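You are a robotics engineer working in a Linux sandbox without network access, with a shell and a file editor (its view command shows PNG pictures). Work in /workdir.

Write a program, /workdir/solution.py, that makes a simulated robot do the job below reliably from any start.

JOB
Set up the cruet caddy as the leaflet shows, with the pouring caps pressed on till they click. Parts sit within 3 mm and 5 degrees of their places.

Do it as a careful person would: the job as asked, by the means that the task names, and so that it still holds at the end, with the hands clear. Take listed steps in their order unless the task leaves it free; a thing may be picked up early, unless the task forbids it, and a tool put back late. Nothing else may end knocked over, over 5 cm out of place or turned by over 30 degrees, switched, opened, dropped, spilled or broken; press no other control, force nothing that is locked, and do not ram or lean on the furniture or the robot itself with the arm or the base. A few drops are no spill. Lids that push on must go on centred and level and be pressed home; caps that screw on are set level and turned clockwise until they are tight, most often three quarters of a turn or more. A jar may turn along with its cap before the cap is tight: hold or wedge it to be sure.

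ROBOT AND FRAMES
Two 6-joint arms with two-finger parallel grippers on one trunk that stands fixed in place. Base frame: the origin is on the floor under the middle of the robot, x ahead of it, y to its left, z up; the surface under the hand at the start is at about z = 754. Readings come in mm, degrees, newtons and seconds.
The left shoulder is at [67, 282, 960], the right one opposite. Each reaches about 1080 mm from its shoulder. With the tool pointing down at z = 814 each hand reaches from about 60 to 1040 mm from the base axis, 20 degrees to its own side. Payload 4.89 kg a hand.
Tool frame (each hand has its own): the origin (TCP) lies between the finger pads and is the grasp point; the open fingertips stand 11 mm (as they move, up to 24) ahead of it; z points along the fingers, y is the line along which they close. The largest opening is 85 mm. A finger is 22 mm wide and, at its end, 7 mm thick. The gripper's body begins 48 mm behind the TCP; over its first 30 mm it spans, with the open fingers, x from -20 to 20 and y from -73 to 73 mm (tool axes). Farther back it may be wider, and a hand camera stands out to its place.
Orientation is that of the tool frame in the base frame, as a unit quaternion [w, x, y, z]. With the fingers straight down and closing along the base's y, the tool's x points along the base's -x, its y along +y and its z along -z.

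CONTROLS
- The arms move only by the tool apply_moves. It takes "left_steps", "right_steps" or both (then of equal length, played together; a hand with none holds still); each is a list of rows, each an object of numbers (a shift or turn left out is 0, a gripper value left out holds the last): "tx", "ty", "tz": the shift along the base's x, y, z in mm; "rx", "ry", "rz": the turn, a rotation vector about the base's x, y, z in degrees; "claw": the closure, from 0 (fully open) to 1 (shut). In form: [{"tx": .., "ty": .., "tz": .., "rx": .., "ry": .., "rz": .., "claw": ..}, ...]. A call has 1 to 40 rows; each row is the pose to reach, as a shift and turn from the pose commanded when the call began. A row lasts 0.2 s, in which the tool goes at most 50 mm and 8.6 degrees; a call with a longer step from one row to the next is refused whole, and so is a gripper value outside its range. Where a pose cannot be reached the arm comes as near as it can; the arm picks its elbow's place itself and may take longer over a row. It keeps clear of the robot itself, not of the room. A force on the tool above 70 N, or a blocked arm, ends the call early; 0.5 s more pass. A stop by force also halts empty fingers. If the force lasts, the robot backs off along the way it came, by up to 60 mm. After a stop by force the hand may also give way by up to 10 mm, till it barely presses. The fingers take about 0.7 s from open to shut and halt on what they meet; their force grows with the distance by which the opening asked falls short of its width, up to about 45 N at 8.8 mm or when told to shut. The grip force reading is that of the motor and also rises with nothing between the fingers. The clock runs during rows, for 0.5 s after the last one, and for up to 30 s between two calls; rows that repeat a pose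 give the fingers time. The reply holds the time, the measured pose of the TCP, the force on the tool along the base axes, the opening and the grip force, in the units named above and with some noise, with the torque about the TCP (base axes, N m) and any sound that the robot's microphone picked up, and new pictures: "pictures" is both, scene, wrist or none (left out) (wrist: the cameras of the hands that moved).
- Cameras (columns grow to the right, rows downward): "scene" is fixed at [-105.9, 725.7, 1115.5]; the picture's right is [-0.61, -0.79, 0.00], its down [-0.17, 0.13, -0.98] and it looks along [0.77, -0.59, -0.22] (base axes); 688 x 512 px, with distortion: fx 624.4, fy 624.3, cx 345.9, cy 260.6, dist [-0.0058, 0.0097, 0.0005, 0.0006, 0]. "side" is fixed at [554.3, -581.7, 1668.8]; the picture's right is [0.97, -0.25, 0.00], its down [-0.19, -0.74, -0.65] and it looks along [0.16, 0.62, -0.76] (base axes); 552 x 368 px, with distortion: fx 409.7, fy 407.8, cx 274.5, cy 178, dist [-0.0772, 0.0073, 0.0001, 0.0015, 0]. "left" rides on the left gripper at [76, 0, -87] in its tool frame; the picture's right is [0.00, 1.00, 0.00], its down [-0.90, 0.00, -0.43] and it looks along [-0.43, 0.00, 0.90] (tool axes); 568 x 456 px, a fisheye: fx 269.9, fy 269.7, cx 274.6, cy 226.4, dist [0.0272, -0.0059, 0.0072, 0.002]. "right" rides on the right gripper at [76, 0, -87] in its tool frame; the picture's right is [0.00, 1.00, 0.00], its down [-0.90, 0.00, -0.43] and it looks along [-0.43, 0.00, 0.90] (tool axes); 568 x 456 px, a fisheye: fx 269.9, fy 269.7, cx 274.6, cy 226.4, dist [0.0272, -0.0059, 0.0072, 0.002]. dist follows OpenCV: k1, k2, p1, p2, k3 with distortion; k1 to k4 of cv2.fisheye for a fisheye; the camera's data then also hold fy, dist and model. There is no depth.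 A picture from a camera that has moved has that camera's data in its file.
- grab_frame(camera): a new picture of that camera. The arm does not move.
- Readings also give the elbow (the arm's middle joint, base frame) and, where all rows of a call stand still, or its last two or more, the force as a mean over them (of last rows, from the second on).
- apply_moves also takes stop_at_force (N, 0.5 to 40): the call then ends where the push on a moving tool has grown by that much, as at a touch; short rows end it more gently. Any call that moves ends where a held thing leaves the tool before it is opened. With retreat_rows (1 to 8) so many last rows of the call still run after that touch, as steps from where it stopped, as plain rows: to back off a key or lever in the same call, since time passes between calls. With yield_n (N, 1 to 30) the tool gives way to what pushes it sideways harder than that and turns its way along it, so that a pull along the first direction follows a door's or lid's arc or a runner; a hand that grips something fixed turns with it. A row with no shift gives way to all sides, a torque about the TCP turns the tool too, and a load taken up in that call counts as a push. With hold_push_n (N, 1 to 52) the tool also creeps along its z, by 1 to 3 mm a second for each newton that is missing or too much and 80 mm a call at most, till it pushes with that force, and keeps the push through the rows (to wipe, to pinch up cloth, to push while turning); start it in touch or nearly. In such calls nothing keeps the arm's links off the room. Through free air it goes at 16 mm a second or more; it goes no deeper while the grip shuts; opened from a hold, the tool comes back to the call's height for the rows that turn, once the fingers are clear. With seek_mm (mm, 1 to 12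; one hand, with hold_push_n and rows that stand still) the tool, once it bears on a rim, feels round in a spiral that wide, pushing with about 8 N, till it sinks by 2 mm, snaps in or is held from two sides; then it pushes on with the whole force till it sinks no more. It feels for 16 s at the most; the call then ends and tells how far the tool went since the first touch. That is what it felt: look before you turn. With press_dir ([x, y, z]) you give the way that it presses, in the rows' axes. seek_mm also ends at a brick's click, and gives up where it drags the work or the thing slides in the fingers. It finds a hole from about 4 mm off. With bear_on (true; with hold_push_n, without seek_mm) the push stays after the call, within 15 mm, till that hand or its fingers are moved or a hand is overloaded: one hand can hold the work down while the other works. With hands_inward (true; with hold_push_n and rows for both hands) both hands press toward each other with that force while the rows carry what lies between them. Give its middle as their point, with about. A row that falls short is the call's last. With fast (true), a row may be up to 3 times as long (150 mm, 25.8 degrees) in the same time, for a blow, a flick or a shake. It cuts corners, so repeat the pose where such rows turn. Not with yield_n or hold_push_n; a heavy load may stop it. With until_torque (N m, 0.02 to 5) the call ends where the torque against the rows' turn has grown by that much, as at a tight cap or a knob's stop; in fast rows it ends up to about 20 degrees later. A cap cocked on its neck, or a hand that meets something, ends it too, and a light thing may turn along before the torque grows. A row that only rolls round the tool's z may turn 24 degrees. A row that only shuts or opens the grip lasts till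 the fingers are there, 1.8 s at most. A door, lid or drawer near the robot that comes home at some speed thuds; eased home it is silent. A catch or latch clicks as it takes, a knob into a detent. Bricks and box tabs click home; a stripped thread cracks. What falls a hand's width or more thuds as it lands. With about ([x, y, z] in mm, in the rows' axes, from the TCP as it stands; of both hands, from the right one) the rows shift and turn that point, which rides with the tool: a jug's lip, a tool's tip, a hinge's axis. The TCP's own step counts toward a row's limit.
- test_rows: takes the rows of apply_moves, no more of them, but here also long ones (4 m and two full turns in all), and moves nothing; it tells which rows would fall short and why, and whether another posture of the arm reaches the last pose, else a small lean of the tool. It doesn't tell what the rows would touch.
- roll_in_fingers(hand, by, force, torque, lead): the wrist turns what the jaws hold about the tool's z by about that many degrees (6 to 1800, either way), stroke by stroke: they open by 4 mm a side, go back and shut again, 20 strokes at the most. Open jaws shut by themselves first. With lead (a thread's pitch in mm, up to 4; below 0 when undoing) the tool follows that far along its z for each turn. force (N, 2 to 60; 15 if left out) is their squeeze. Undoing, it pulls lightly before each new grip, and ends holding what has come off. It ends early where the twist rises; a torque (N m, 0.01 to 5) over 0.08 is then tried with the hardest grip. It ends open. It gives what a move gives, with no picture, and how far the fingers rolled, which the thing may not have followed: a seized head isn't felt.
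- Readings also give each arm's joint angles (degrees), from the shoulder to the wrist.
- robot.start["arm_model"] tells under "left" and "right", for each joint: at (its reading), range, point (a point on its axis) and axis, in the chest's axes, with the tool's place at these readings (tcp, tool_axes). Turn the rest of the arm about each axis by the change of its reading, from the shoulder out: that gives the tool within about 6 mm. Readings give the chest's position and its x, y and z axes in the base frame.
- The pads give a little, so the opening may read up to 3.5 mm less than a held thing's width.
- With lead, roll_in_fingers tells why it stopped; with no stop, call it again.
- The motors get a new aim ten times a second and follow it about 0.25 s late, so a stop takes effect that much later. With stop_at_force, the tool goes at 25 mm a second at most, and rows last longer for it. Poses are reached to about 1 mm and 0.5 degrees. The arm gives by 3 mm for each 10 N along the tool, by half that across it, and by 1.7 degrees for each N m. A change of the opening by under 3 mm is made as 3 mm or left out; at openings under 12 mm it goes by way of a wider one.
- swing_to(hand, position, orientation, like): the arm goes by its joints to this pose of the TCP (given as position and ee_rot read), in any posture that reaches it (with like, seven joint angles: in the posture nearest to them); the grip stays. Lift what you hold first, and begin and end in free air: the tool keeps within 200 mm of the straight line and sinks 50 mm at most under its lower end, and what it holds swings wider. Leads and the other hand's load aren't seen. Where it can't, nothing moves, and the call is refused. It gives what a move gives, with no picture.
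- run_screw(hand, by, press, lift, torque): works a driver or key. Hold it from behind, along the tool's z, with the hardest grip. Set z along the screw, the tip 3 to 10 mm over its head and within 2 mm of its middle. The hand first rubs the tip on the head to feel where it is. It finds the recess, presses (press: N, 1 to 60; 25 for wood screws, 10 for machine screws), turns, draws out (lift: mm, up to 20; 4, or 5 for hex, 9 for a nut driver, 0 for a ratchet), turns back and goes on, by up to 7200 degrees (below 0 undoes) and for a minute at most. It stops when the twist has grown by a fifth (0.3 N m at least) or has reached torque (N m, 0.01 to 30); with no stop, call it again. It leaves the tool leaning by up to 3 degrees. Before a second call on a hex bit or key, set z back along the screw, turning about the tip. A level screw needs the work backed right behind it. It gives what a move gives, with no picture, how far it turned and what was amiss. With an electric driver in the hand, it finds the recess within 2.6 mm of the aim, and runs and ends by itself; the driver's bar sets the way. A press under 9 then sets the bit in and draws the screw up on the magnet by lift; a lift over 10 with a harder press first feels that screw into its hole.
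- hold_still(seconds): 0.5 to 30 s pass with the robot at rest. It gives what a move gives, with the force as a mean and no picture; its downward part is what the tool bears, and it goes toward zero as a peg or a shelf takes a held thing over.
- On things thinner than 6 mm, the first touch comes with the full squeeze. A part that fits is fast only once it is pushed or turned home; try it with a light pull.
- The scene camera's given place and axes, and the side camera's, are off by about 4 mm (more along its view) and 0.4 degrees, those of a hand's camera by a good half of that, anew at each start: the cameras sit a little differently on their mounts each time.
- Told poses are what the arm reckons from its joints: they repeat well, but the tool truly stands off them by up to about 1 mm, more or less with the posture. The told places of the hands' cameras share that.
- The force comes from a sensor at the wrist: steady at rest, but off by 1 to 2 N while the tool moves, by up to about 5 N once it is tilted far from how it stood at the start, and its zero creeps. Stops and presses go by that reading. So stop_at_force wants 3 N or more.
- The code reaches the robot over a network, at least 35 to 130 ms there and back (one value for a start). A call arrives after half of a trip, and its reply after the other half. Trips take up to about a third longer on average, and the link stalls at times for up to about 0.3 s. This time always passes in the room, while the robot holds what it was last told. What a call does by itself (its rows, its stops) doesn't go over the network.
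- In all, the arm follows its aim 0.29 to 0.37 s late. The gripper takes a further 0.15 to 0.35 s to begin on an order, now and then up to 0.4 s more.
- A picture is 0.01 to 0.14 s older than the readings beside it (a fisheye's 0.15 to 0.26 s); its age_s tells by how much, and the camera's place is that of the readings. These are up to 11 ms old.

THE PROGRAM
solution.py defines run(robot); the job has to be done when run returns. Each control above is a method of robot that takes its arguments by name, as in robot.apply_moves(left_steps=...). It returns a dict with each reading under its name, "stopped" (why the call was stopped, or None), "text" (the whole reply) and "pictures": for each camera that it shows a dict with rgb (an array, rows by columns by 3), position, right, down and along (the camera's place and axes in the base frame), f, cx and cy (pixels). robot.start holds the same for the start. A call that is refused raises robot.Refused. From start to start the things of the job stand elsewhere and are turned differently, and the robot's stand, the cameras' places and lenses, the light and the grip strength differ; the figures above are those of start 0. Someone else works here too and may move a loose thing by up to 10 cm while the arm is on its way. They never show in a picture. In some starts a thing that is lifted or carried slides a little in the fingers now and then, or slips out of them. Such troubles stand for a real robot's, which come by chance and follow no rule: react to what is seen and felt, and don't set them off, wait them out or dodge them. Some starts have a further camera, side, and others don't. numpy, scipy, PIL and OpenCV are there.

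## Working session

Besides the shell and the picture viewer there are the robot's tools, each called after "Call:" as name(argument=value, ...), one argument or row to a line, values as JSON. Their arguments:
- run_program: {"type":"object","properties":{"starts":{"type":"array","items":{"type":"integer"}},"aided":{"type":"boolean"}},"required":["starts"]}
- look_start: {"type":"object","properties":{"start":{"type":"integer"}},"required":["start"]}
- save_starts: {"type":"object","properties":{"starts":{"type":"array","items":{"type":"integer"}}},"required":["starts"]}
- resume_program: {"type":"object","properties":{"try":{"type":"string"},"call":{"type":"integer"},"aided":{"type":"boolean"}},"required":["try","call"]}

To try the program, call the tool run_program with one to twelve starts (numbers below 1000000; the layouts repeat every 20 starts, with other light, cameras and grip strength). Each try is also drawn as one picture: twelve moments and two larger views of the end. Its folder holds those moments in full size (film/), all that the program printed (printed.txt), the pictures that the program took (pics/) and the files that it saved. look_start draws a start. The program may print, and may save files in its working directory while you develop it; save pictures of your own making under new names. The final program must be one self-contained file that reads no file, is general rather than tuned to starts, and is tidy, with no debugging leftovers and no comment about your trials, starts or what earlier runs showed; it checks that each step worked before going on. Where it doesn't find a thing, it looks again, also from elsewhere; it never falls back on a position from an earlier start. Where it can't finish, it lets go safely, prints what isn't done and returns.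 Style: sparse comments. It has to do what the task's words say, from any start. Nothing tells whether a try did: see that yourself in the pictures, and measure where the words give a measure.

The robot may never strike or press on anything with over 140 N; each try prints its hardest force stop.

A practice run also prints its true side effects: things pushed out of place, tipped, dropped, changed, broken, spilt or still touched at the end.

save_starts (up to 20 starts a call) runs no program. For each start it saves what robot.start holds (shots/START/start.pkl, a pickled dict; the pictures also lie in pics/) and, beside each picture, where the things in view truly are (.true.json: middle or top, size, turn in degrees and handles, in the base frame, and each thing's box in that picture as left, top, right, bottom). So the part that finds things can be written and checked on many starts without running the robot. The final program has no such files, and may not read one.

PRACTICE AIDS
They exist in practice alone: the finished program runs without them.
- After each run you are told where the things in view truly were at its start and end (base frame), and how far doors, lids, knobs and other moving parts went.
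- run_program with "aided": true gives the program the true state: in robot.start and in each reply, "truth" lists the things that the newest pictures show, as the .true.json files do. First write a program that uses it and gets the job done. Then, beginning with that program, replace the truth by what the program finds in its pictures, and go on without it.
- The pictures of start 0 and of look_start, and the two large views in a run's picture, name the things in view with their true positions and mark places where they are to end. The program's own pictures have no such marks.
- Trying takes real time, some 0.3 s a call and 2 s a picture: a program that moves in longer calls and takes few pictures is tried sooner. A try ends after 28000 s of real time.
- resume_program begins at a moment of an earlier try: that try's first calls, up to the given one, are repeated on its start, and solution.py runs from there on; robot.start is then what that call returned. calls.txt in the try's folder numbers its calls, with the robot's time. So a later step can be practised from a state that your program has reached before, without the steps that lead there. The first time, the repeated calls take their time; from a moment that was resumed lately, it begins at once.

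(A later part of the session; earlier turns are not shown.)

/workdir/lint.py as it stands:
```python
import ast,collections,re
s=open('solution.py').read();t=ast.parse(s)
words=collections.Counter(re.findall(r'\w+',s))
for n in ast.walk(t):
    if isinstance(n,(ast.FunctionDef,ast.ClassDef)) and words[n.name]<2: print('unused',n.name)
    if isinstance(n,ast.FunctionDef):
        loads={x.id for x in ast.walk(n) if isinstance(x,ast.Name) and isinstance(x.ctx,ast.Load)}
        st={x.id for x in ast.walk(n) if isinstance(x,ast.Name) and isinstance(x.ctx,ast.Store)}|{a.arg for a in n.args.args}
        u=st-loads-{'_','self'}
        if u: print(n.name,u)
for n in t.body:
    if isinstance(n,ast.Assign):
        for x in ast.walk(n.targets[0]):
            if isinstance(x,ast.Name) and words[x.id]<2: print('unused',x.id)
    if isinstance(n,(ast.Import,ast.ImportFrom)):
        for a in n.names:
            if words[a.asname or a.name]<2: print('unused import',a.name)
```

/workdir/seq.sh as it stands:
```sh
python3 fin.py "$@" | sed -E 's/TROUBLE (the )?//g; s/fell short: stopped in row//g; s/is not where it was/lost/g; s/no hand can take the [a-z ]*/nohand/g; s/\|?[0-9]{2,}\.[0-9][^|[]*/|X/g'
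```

Call:
run_program(
  starts=[211,212,213,214,215,216,217,218,219,220,221,222],
  aided=true,
)

```text
start 211: the program ran to its end; ended at 850 s after 344 calls; force stops 0; side effects: none; picture: runs/036_start211/film.png
truly, at the start (base frame, mm): cruet caddy middle [537.0, 110.0, 766.0], turned -26.0 degrees; long divider middle [593.0, 399.0, 777.0], turned -62.0 degrees; short divider middle [518.0, 360.0, 777.0], turned -62.0 degrees; number sign middle [742.0, 387.0, 821.0], turned -102.0 degrees; soy cruet middle [741.0, -31.0, 793.0], turned 101.0 degrees; vinegar cruet middle [775.0, 124.0, 793.0], turned 59.0 degrees; chilli pot middle [463.0, -246.0, 773.0], turned -3.0 degrees; chilli pot lid middle [615.0, -51.0, 758.0], turned 172.0 degrees; wipes carton middle [466.0, -366.0, 781.0], turned 39.0 degrees; pouring cap middle [523.0, -144.0, 756.0], turned -108.0 degrees; pouring cap middle [893.0, -75.0, 756.0], turned 172.0 degrees; divider rest middle [555.0, 379.0, 754.0], turned -62.0 degrees; sign rest middle [742.0, 387.0, 754.0], turned -102.0 degrees; leaflet middle [950.0, 218.0, 876.0], turned -83.0 degrees
truly, at the end (base frame, mm): cruet caddy middle [537.0, 110.0, 766.0], turned -26.0 degrees; long divider middle [532.0, 102.0, 777.0], turned -26.0 degrees; short divider middle [520.0, 108.0, 777.0], turned 64.0 degrees; number sign middle [567.0, 174.0, 821.0], turned 154.0 degrees; soy cruet middle [504.0, 153.0, 801.0], turned 150.0 degrees; vinegar cruet middle [474.0, 92.0, 801.0], turned 48.0 degrees; chilli pot middle [549.0, 56.0, 781.0], turned -26.0 degrees; chilli pot lid middle [548.0, 57.0, 819.0], turned 154.0 degrees; wipes carton middle [578.0, 118.0, 789.0], turned 154.0 degrees;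 pouring cap middle [504.0, 153.0, 854.0], turned -89.0 degrees; pouring cap middle [474.0, 92.0, 854.0], turned 176.0 degrees; divider rest middle [555.0, 379.0, 754.0], turned -62.0 degrees
Trying again: the wipes carton is not where it was
The caddy is set up.

start 212: the program ran to its end; ended at 933 s after 384 calls; force stops 0; side effects: none; picture: runs/036_start212/film.png
truly, at the start (base frame, mm): cruet caddy middle [763.0, -34.0, 766.0], turned 140.0 degrees; long divider middle [742.0, 231.0, 777.0], turned -100.0 degrees; short divider middle [660.0, 245.0, 777.0], turned -100.0 degrees; number sign middle [872.0, 170.0, 821.0], turned -110.0 degrees; soy cruet middle [744.0, -295.0, 793.0], turned -30.0 degrees; vinegar cruet middle [663.0, -241.0, 793.0], turned -170.0 degrees; chilli pot middle [740.0, -452.0, 773.0], turned -13.0 degrees; chilli pot lid middle [488.0, -351.0, 758.0], turned -1.0 degrees; wipes carton middle [1019.0, -383.0, 781.0], turned -90.0 degrees; pouring cap middle [533.0, -55.0, 756.0], turned -28.0 degrees; pouring cap middle [599.0, -416.0, 756.0], turned 36.0 degrees; divider rest middle [701.0, 238.0, 754.0], turned -100.0 degrees; sign rest middle [872.0, 170.0, 754.0], turned -110.0 degrees
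truly, at the end (base frame, mm): cruet caddy middle [762.0, -34.0, 766.0], turned 140.0 degrees; long divider middle [768.0, -27.0, 777.0], turned 140.0 degrees; short divider middle [779.0, -36.0, 777.0], turned -130.0 degrees; number sign middle [717.0, -87.0, 821.0], turned 140.0 degrees; soy cruet middle [784.0, -84.0, 801.0], turned 20.0 degrees; vinegar cruet middle [827.0, -31.0, 801.0], turned -165.0 degrees; chilli pot middle [764.0, 21.0, 781.0], turned 140.0 degrees; chilli pot lid middle [764.0, 21.0, 819.0], turned 140.0 degrees; wipes carton middle [721.0, -30.0, 789.0], turned 140.0 degrees; pouring cap middle [784.0, -84.0, 854.0], turned -38.0 degrees; pouring cap middle [827.0, -31.0, 854.0], turned 71.0 degrees
The caddy is set up.

start 213: the program ran to its end; ended at 753 s after 321 calls; force stops 0; side effects: none; picture: runs/036_start213/film.png
truly, at the start (base frame, mm): cruet caddy middle [648.0, 106.0, 780.0], turned 110.0 degrees; long divider middle [592.0, 397.0, 791.0], turned -67.0 degrees; short divider middle [515.0, 364.0, 791.0], turned -67.0 degrees; number sign middle [864.0, 371.0, 835.0], turned -73.0 degrees; soy cruet middle [616.0, -98.0, 807.0], turned 117.0 degrees; vinegar cruet middle [437.0, 31.0, 807.0], turned -112.0 degrees; chilli pot middle [718.0, -355.0, 787.0], turned -35.0 degrees; chilli pot lid middle [819.0, -143.0, 772.0], turned -96.0 degrees; wipes carton middle [854.0, -322.0, 795.0], turned 116.0 degrees; pouring cap middle [396.0, -200.0, 770.0], turned -170.0 degrees; pouring cap middle [613.0, -204.0, 770.0], turned 169.0 degrees; divider rest middle [553.0, 381.0, 768.0], turned -67.0 degrees
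truly, at the end (base frame, mm): cruet caddy middle [648.0, 106.0, 780.0], turned 110.0 degrees; long divider middle [656.0, 110.0, 791.0], turned 110.0 degrees; short divider middle [661.0, 96.0, 791.0], turned 20.0 degrees; number sign middle [582.0, 81.0, 835.0], turned -69.0 degrees; soy cruet middle [642.0, 53.0, 815.0], turned 123.0 degrees; vinegar cruet middle [705.0, 77.0, 815.0], turned -106.0 degrees; chilli pot middle [677.0, 153.0, 795.0], turned 111.0 degrees; chilli pot lid middle [677.0, 153.0, 833.0], turned -69.0 degrees; wipes carton middle [612.0, 130.0, 803.0], turned 111.0 degrees; pouring cap middle [642.0, 53.0, 868.0], turned -164.0 degrees; pouring cap middle [705.0, 77.0, 868.0], turned -171.0 degrees; divider rest middle [553.0, 381.0, 768.0], turned -67.0 degrees
The caddy is set up.

start 214: the program ran to its end; ended at 959 s after 378 calls; force stops 0; side effects: none; picture: runs/036_start214/film.png
truly, at the start (base frame, mm): cruet caddy middle [772.0, -6.0, 781.0], turned 81.0 degrees; long divider middle [677.0, 286.0, 792.0], turned -111.0 degrees; short divider middle [599.0, 317.0, 792.0], turned -111.0 degrees; number sign middle [832.0, 237.0, 836.0], turned -95.0 degrees; soy cruet middle [728.0, -173.0, 808.0], turned -73.0 degrees; vinegar cruet middle [587.0, 71.0, 808.0], turned 139.0 degrees; chilli pot middle [489.0, -172.0, 788.0], turned 47.0 degrees; chilli pot lid middle [815.0, -229.0, 772.0], turned 117.0 degrees; wipes carton middle [720.0, -336.0, 795.0], turned -61.0 degrees; pouring cap middle [636.0, -145.0, 771.0], turned -84.0 degrees; pouring cap middle [826.0, -403.0, 771.0], turned -171.0 degrees; divider rest middle [638.0, 301.0, 769.0], turned -111.0 degrees; sign rest middle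 [832.0, 237.0, 769.0], turned -95.0 degrees
truly, at the end (base frame, mm): cruet caddy middle [772.0, -6.0, 781.0], turned 81.0 degrees; long divider middle [781.0, -8.0, 792.0], turned 81.0 degrees; short divider middle [779.0, -22.0, 792.0], turned 171.0 degrees; number sign middle [703.0, 5.0, 836.0], turned 81.0 degrees; soy cruet middle [740.0, -50.0, 816.0], turned -97.0 degrees; vinegar cruet middle [807.0, -61.0, 816.0], turned 131.0 degrees; chilli pot middle [820.0, 20.0, 796.0], turned 81.0 degrees; chilli pot lid middle [820.0, 20.0, 833.0], turned 81.0 degrees; wipes carton middle [753.0, 31.0, 803.0], turned 81.0 degrees; pouring cap middle [740.0, -50.0, 869.0], turned -109.0 degrees; pouring cap middle [807.0, -61.0, 869.0], turned -135.0 degrees
Trying again: the left arm fell short: stopped in row 26 (left hand): the held thing left the tool; the commanded pose is now the measured one
The caddy is set up.

start 215: the program ran to its end; ended at 766 s after 333 calls; force stops 0; side effects: none; picture: runs/036_start215/film.png
truly, at the start (base frame, mm): cruet caddy middle [666.0, 139.0, 775.0], turned 88.0 degrees; long divider middle [637.0, 386.0, 786.0], turned -61.0 degrees; short divider middle [564.0, 345.0, 786.0], turned -61.0 degrees; number sign middle [752.0, 435.0, 830.0], turned -98.0 degrees; soy cruet middle [519.0, -42.0, 802.0], turned 156.0 degrees; vinegar cruet middle [863.0, -48.0, 802.0], turned 50.0 degrees; chilli pot middle [472.0, -237.0, 782.0], turned 48.0 degrees; chilli pot lid middle [716.0, -102.0, 767.0], turned -69.0 degrees; wipes carton middle [904.0, -124.0, 790.0], turned -169.0 degrees; pouring cap middle [721.0, -274.0, 765.0], turned -31.0 degrees; pouring cap middle [766.0, -389.0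, 765.0], turned -46.0 degrees; divider rest middle [601.0, 365.0, 763.0], turned -61.0 degrees; sign rest middle [752.0, 435.0, 763.0], turned -98.0 degrees
truly, at the end (base frame, mm): cruet caddy middle [666.0, 139.0, 775.0], turned 88.0 degrees; long divider middle [675.0, 139.0, 786.0], turned 88.0 degrees; short divider middle [674.0, 125.0, 786.0], turned -2.0 degrees; number sign middle [596.0, 141.0, 830.0], turned 88.0 degrees; soy cruet middle [640.0, 91.0, 810.0], turned -176.0 degrees; vinegar cruet middle [707.0, 89.0, 810.0], turned 3.0 degrees; chilli pot middle [710.0, 172.0, 790.0], turned 88.0 degrees; chilli pot lid middle [710.0, 171.0, 828.0], turned -92.0 degrees; wipes carton middle [642.0, 173.0, 798.0], turned 88.0 degrees; pouring cap middle [640.0, 91.0, 863.0], turned -33.0 degrees; pouring cap middle [707.0, 89.0, 863.0], turned -3.0 degrees; divider rest middle [601.0, 365.0, 763.0], turned -61.0 degrees
The caddy is set up.

start 216: the program ran to its end; ended at 889 s after 365 calls; force stops 0; side effects: none; picture: runs/036_start216/film.png
truly, at the start (base frame, mm): cruet caddy middle [558.0, 23.0, 772.0], turned 99.0 degrees; long divider middle [635.0, 316.0, 783.0], turned -83.0 degrees; short divider middle [551.0, 306.0, 783.0], turned -83.0 degrees; number sign middle [727.0, 226.0, 827.0], turned -72.0 degrees; soy cruet middle [728.0, -37.0, 799.0], turned -46.0 degrees; vinegar cruet middle [631.0, -156.0, 799.0], turned -1.0 degrees; chilli pot middle [517.0, -298.0, 779.0], turned -151.0 degrees; chilli pot lid middle [840.0, -236.0, 763.0], turned 4.0 degrees; wipes carton middle [702.0, -424.0, 786.0], turned 41.0 degrees; pouring cap middle [617.0, -320.0, 762.0], turned 45.0 degrees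; pouring cap middle [722.0, -297.0, 762.0], turned -92.0 degrees; divider rest middle [593.0, 311.0, 760.0], turned -83.0 degrees; sign rest middle [727.0, 226.0, 760.0], turned -72.0 degrees
truly, at the end (base frame, mm): cruet caddy middle [558.0, 23.0, 772.0], turned 99.0 degrees; long divider middle [567.0, 24.0, 783.0], turned 99.0 degrees; short divider middle [569.0, 11.0, 783.0], turned 9.0 degrees; number sign middle [488.0, 13.0, 827.0], turned -81.0 degrees; soy cruet middle [541.0, -28.0, 807.0], turned -52.0 degrees; vinegar cruet middle [608.0, -17.0, 807.0], turned -8.0 degrees; chilli pot middle [596.0, 64.0, 787.0], turned -81.0 degrees; chilli pot lid middle [595.0, 64.0, 824.0], turned -81.0 degrees; wipes carton middle [528.0, 53.0, 794.0], turned -81.0 degrees; pouring cap middle [541.0, -28.0, 860.0], turned 55.0 degrees; pouring cap middle [608.0, -17.0, 860.0], turned -98.0 degrees; divider rest middle [593.0, 311.0, 760.0], turned -83.0 degrees
Trying again: the right arm fell short: stopped in row 7 (right hand): the held thing left the tool; the commanded pose is now the measured one
The caddy is set up.

start 217: the program ran to its end; ended at 774 s after 329 calls; force stops 0; side effects: none; picture: runs/036_start217/film.png
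truly, at the start (base frame, mm): cruet caddy middle [742.0, 184.0, 779.0], turned -84.0 degrees; long divider middle [580.0, 438.0, 790.0], turned -79.0 degrees; short divider middle [497.0, 422.0, 790.0], turned -79.0 degrees; number sign middle [746.0, 433.0, 834.0], turned -116.0 degrees; soy cruet middle [537.0, 113.0, 806.0], turned 61.0 degrees; vinegar cruet middle [716.0, -138.0, 806.0], turned -33.0 degrees; chilli pot middle [673.0, -368.0, 786.0], turned 26.0 degrees; chilli pot lid middle [730.0, -268.0, 770.0], turned 157.0 degrees; wipes carton middle [610.0, -154.0, 793.0], turned -125.0 degrees; pouring cap middle [772.0, 39.0, 769.0], turned 160.0 degrees; pouring cap middle [514.0, -1.0, 769.0], turned 41.0 degrees; divider rest middle [538.0, 430.0, 767.0], turned -79.0 degrees; sign rest middle [746.0, 433.0, 767.0], turned -116.0 degrees
truly, at the end (base frame, mm): cruet caddy middle [742.0, 184.0, 779.0], turned -84.0 degrees; long divider middle [733.0, 183.0, 790.0], turned -84.0 degrees; short divider middle [731.0, 197.0, 790.0], turned -173.0 degrees; number sign middle [812.0, 192.0, 834.0], turned 96.0 degrees; soy cruet middle [761.0, 234.0, 814.0], turned 82.0 degrees; vinegar cruet middle [695.0, 227.0, 814.0], turned -12.0 degrees; chilli pot middle [703.0, 145.0, 794.0], turned 96.0 degrees; chilli pot lid middle [703.0, 145.0, 831.0], turned 96.0 degrees; wipes carton middle [770.0, 153.0, 801.0], turned -84.0 degrees; pouring cap middle [761.0, 234.0, 867.0], turned -149.0 degrees; pouring cap middle [695.0, 227.0, 867.0], turned 63.0 degrees; divider rest middle [538.0, 430.0, 767.0], turned -79.0 degrees
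The caddy is set up.

start 218: the program ran to its end; ended at 879 s after 360 calls; force stops 0; side effects: none; picture: runs/036_start218/film.png
truly, at the start (base frame, mm): cruet caddy middle [659.0, 65.0, 766.0], turned -171.0 degrees; long divider middle [651.0, 343.0, 777.0], turned -112.0 degrees; short divider middle [573.0, 374.0, 777.0], turned -112.0 degrees; number sign middle [811.0, 326.0, 821.0], turned -107.0 degrees; soy cruet middle [732.0, -125.0, 793.0], turned -5.0 degrees; vinegar cruet middle [803.0, -245.0, 793.0], turned 47.0 degrees; chilli pot middle [489.0, -227.0, 773.0], turned 142.0 degrees; chilli pot lid middle [801.0, -363.0, 758.0], turned 15.0 degrees; wipes carton middle [610.0, -363.0, 781.0], turned 142.0 degrees; pouring cap middle [834.0, 182.0, 756.0], turned -49.0 degrees; pouring cap middle [510.0, -20.0, 756.0], turned 50.0 degrees; divider rest middle [612.0, 359.0, 754.0], turned -112.0 degrees; sign rest middle [811.0, 326.0, 754.0], turned -107.0 degrees
truly, at the end (base frame, mm): cruet caddy middle [659.0, 65.0, 766.0], turned -172.0 degrees; long divider middle [658.0, 74.0, 777.0], turned -172.0 degrees; short divider middle [671.0, 77.0, 777.0], turned 99.0 degrees; number sign middle [669.0, -5.0, 821.0], turned -171.0 degrees; soy cruet middle [710.0, 48.0, 801.0], turned -101.0 degrees; vinegar cruet middle [700.0, 115.0, 801.0], turned 70.0 degrees; chilli pot middle [619.0, 103.0, 781.0], turned -172.0 degrees; chilli pot lid middle [619.0, 102.0, 819.0], turned 9.0 degrees; wipes carton middle [629.0, 37.0, 789.0], turned 8.0 degrees; pouring cap middle [710.0, 48.0, 854.0], turned -102.0 degrees; pouring cap middle [700.0, 115.0, 854.0], turned 59.0 degrees; divider rest middle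 [612.0, 359.0, 754.0], turned -112.0 degrees
Trying again: the right arm fell short: stopped in row 10 (right hand): the held thing left the tool; the commanded pose is now the measured one
The caddy is set up.

start 219: the program ran to its end; ended at 979 s after 385 calls; force stops 0; side effects: none; picture: runs/036_start219/film.png
truly, at the start (base frame, mm): cruet caddy middle [570.0, 41.0, 765.0], turned 171.0 degrees; long divider middle [616.0, 287.0, 776.0], turned -67.0 degrees; short divider middle [539.0, 254.0, 776.0], turned -67.0 degrees; number sign middle [749.0, 303.0, 820.0], turned -92.0 degrees; soy cruet middle [775.0, 149.0, 792.0], turned -98.0 degrees; vinegar cruet middle [646.0, -219.0, 792.0], turned 75.0 degrees; chilli pot middle [480.0, -296.0, 772.0], turned -107.0 degrees; chilli pot lid middle [707.0, -115.0, 757.0], turned 158.0 degrees; wipes carton middle [828.0, -237.0, 780.0], turned -165.0 degrees; pouring cap middle [714.0, 38.0, 755.0], turned 105.0 degrees; pouring cap middle [564.0, -181.0, 755.0], turned 19.0 degrees; divider rest middle [577.0, 270.0, 753.0], turned -67.0 degrees; sign rest middle [749.0, 303.0, 753.0], turned -92.0 degrees
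truly, at the end (base frame, mm): cruet caddy middle [570.0, 41.0, 765.0], turned 171.0 degrees; long divider middle [571.0, 51.0, 776.0], turned 171.0 degrees; short divider middle [586.0, 49.0, 776.0], turned -99.0 degrees; number sign middle [559.0, -27.0, 820.0], turned 171.0 degrees; soy cruet middle [614.0, 10.0, 800.0], turned 179.0 degrees; vinegar cruet middle [625.0, 76.0, 800.0], turned 112.0 degrees; chilli pot middle [543.0, 89.0, 780.0], turned 172.0 degrees; chilli pot lid middle [544.0, 89.0, 818.0], turned 173.0 degrees; wipes carton middle [533.0, 23.0, 788.0], turned 171.0 degrees; pouring cap middle [614.0, 10.0, 853.0], turned 6.0 degrees; pouring cap middle [625.0, 76.0, 853.0], turned 40.0 degrees; divider rest middle [578.0, 271.0, 753.0], turned -67.0 degrees
Trying again: the pot lid is not where it was
The caddy is set up.

start 220: the program ran to its end; ended at 1077 s after 412 calls; force stops 0; side effects: none; picture: runs/036_start220/film.png
truly, at the start (base frame, mm): cruet caddy middle [622.0, 186.0, 777.0], turned 62.0 degrees; long divider middle [647.0, 460.0, 788.0], turned -84.0 degrees; short divider middle [563.0, 451.0, 788.0], turned -84.0 degrees; number sign middle [767.0, 474.0, 832.0], turned -71.0 degrees; soy cruet middle [846.0, 209.0, 804.0], turned -68.0 degrees; vinegar cruet middle [747.0, 11.0, 804.0], turned -30.0 degrees; chilli pot middle [971.0, -257.0, 784.0], turned 49.0 degrees; chilli pot lid middle [867.0, 57.0, 768.0], turned 9.0 degrees; wipes carton middle [708.0, -252.0, 791.0], turned -101.0 degrees; pouring cap middle [565.0, -111.0, 767.0], turned -179.0 degrees; pouring cap middle [736.0, -88.0, 767.0], turned -58.0 degrees; divider rest middle [605.0, 455.0, 765.0], turned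 -84.0 degrees; sign rest middle [767.0, 474.0, 765.0], turned -71.0 degrees
truly, at the end (base frame, mm): cruet caddy middle [622.0, 186.0, 777.0], turned 62.0 degrees; long divider middle [631.0, 182.0, 788.0], turned 62.0 degrees; short divider middle [625.0, 169.0, 788.0], turned -28.0 degrees; number sign middle [560.0, 218.0, 832.0], turned 62.0 degrees; soy cruet middle [579.0, 156.0, 812.0], turned -96.0 degrees; vinegar cruet middle [638.0, 124.0, 812.0], turned -28.0 degrees; chilli pot middle [677.0, 196.0, 792.0], turned -117.0 degrees; chilli pot lid middle [676.0, 196.0, 829.0], turned 63.0 degrees; wipes carton middle [617.0, 228.0, 799.0], turned 63.0 degrees; pouring cap middle [579.0, 156.0, 865.0], turned -177.0 degrees; pouring cap middle [638.0, 124.0, 865.0], turned -42.0 degrees; divider rest middle [605.0, 455.0, 765.0], turned -84.0 degrees
Trying again: the left arm fell short: stopped in row 7 (left hand): the held thing left the tool; the commanded pose is now the measured one
Trying again: the left arm fell short: stopped in row 5 (left hand): the held thing left the tool; the commanded pose is now the measured one
The caddy is set up.

start 221: the program ran to its end; ended at 807 s after 337 calls; force stops 0; side effects: none; picture: runs/036_start221/film.png
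truly, at the start (base frame, mm): cruet caddy middle [618.0, 56.0, 767.0], turned -115.0 degrees; long divider middle [737.0, 297.0, 778.0], turned -115.0 degrees; short divider middle [661.0, 332.0, 778.0], turned -115.0 degrees; number sign middle [894.0, 279.0, 822.0], turned -106.0 degrees; soy cruet middle [756.0, -121.0, 794.0], turned -124.0 degrees; vinegar cruet middle [590.0, -149.0, 794.0], turned -18.0 degrees; chilli pot middle [831.0, -2.0, 774.0], turned -41.0 degrees; chilli pot lid middle [748.0, -392.0, 759.0], turned -163.0 degrees; wipes carton middle [909.0, -315.0, 782.0], turned 32.0 degrees; pouring cap middle [600.0, -248.0, 757.0], turned -121.0 degrees; pouring cap middle [737.0, -236.0, 757.0], turned -59.0 degrees; divider rest middle [699.0, 314.0, 755.0], turned -115.0 degrees
truly, at the end (base frame, mm): cruet caddy middle [618.0, 56.0, 767.0], turned -115.0 degrees; long divider middle [609.0, 60.0, 778.0], turned -116.0 degrees; short divider middle [615.0, 73.0, 778.0], turned 155.0 degrees; number sign middle [681.0, 26.0, 823.0], turned -115.0 degrees; soy cruet middle [660.0, 90.0, 802.0], turned -164.0 degrees; vinegar cruet middle [600.0, 118.0, 802.0], turned 3.0 degrees; chilli pot middle [563.0, 44.0, 782.0], turned 65.0 degrees; chilli pot lid middle [563.0, 44.0, 820.0], turned -116.0 degrees; wipes carton middle [625.0, 17.0, 790.0], turned 65.0 degrees; pouring cap middle [660.0, 90.0, 855.0], turned -146.0 degrees; pouring cap middle [600.0, 118.0, 855.0], turned -24.0 degrees
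The caddy is set up.

start 222: the program ran to its end; ended at 910 s after 393 calls; force stops 0; side effects: none; picture: runs/036_start222/film.png
truly, at the start (base frame, mm): cruet caddy middle [619.0, 149.0, 763.0], turned -3.0 degrees; long divider middle [648.0, 360.0, 774.0], turned -111.0 degrees; short divider middle [569.0, 390.0, 774.0], turned -111.0 degrees; number sign middle [763.0, 420.0, 818.0], turned -75.0 degrees; soy cruet middle [473.0, -238.0, 790.0], turned -165.0 degrees; vinegar cruet middle [440.0, 55.0, 790.0], turned 166.0 degrees; chilli pot middle [847.0, -2.0, 770.0], turned -10.0 degrees; chilli pot lid middle [709.0, -348.0, 754.0], turned 43.0 degrees; wipes carton middle [755.0, -178.0, 777.0], turned 89.0 degrees; pouring cap middle [976.0, -189.0, 753.0], turned 122.0 degrees; pouring cap middle [618.0, -56.0, 753.0], turned 157.0 degrees; divider rest middle [609.0, 375.0, 751.0], turned -111.0 degrees; sign rest middle [763.0, 420.0, 751.0], turned -75.0 degrees
truly, at the end (base frame, mm): cruet caddy middle [619.0, 148.0, 763.0], turned -3.0 degrees; long divider middle [618.0, 138.0, 774.0], turned -3.0 degrees; short divider middle [605.0, 139.0, 774.0], turned 87.0 degrees; number sign middle [623.0, 219.0, 818.0], turned -3.0 degrees; soy cruet middle [573.0, 175.0, 798.0], turned -75.0 degrees; vinegar cruet middle [568.0, 107.0, 798.0], turned 179.0 degrees; chilli pot middle [650.0, 102.0, 778.0], turned 177.0 degrees; chilli pot lid middle [651.0, 103.0, 815.0], turned 177.0 degrees; wipes carton middle [655.0, 170.0, 785.0], turned 177.0 degrees; pouring cap middle [573.0, 175.0, 851.0], turned 133.0 degrees; pouring cap middle [568.0, 107.0, 851.0], turned 168.0 degrees; divider rest middle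 [609.0, 374.0, 751.0], turned -111.0 degrees
The caddy is set up.
```

```bash
cd /workdir && ls && sh seq.sh runs/036_* 2>&1 | tail -80
```

```text
a.txt
an.py
aside.txt
b.txt
bias.py
build.sh
call.py
chk.py
data
drops.py
e.py
ed.py
explore_base.py
fall.txt
fin.py
lg.sh
lint.py
m1.py
m2.py
m3.py
m4.py
m5.py
m6.py
m7.py
mc.txt
meas.py
picks.py
pics
plot.py
potlog.py
release.sh
release_031.py
replay.py
rp.py
runs
s.py
scores.py
seq.sh
shots
slips.py
solution.py
soy.txt
src
src_v11
src_v16
src_v20
src_v26
src_v30
src_v31
src_v34
st.py
start0
t1.py
t115.py
t2.py
t3.py
t_177.py
t_191.py
t_aside.py
t_aside2.py
t_cad.py
t_cal.py
t_cand.py
t_cands.py
t_cands2.py
t_capin.py
t_col.py
t_col2.py
t_d.py
t_detect.py
t_fall.py
t_fall2.py
t_final.py
t_flip.py
t_flip2.py
t_h.py
t_leaf.py
t_lib.py
t_low.py
t_low2.py
t_mc.py
t_mk.py
t_plan.py
t_pot.py
t_rank.py
t_side.py
t_soy.py
t_tip.py
t_tip2.py
t_true.py
t_v.py
t_why.py
t_wide.py
truth.py
v
wide.txt
036_start211 1.0|0.5|1.3|0.8|0.6|0.5|0.9|1.1 [344] cpu |X
     lon. sho. num. vin. soy. blu. red. chi. wip{[268] wipes carton lost}<0.97 1><0.96 1> wip. pot.
036_start212 0.3|0.3|0.6|0.6|1.0|0.2|1.2|0.2 [384] cpu |X
     lons. sho. nums..... vin. soy. blu. red. chi. chi. wipR. wip. pot.
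036_start213 1.2|0.7|1.1|1.3|0.8|0.3|1.4|0.3 [321] cpu |X
     lon. sho. num. vin. soy. blu. red. chis. wip. pot.
036_start214 0.6|0.7|0.1|0.9|0.5|0.8|0.4|0.8 [378] cpu |X
     lon{[45] left arm  26 (left hand): t}<0.88 93><0.83 94> lonH..... sho. num. vin. soy. blu. red. chi. wip. pot.
036_start215 0.6|1.1|0.4|0.9|0.9|0.9|1.1|0.8 [333] cpu |X
     lon. sho. num. vin. soy. blu. red. chi. wip. pot.
036_start216 0.6|0.7|1.3|0.8|0.4|0.7|0.5|0.9 [365] cpu |X
     lon. sho. num. vin. vin. soy. blu. red. chis. wip{[291] right arm  7 (right hand):}<0.98 0><0.97 0> wips. pot.
036_start217 0.4|0.1|0.8|1.3|0.5|1.0|0.3|1.0 [329] cpu |X
     lon. sho. num. vin. soy. blu. red. chi. wip. pot.
036_start218 0.5|0.8|0.7|0.5|0.6|0.4|1.0|1.4 [360] cpu |X
     lon..... sho. num. vin. soy. blu. red. chi. wip{[283] right arm  10 (right hand)}<0.98 1><0.96 1> wip. pot.
036_start219 0.8|1.1|1.1|0.9|0.8|0.4|1.0|0.8 yaw2 [385] cpu |X
     lons.......... sho. nums.s.s. vin. soy. blu. red. chis. wip. pot{[333] pot lid lost}<0.78 1><0.90 0> pot..
036_start220 0.8|1.2|0.9|0.8|1.5|0.7|0.8|0.5 [412] cpu |X
     lon. sho{[73] left arm  7 (left hand): th}<0.90 77><0.89 77> shoH.. num. vin. soy. blu. red. chiR. chi{[305] left arm  5 (left hand): t}<0.83 1><0.80 0> chis. wip. pot.
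036_start221 0.4|0.4|0.6|1.1|1.0|1.3|2.3|1.3 [337] cpu |X
     lon. sho. num. vin. soy. blu. red. chi. wip. pot.
036_start222 0.7|0.5|1.1|0.8|0.7|1.0|1.0|0.4 [393] cpu |X
     lon... sho. num. vin. soy. blu. redR. reds. chi. wip. pots.....................s.
```

```bash
cd /workdir && cat release.sh && sh release.sh; python3 lint.py; awk 'length>120' solution.py; wc solution.py; grep -n "LOG\|truth\|open(" solution.py | head
```

```text
cat src/p1_geom.py src/p2_vision.py src/p3_arm.py src/p4_job.py | grep -v '^ *LOG(' > solution.py
python3 -c "import solution" && grep -c LOG solution.py; wc -l solution.py
0
1852 solution.py
 1852 11171 92597 solution.py
```

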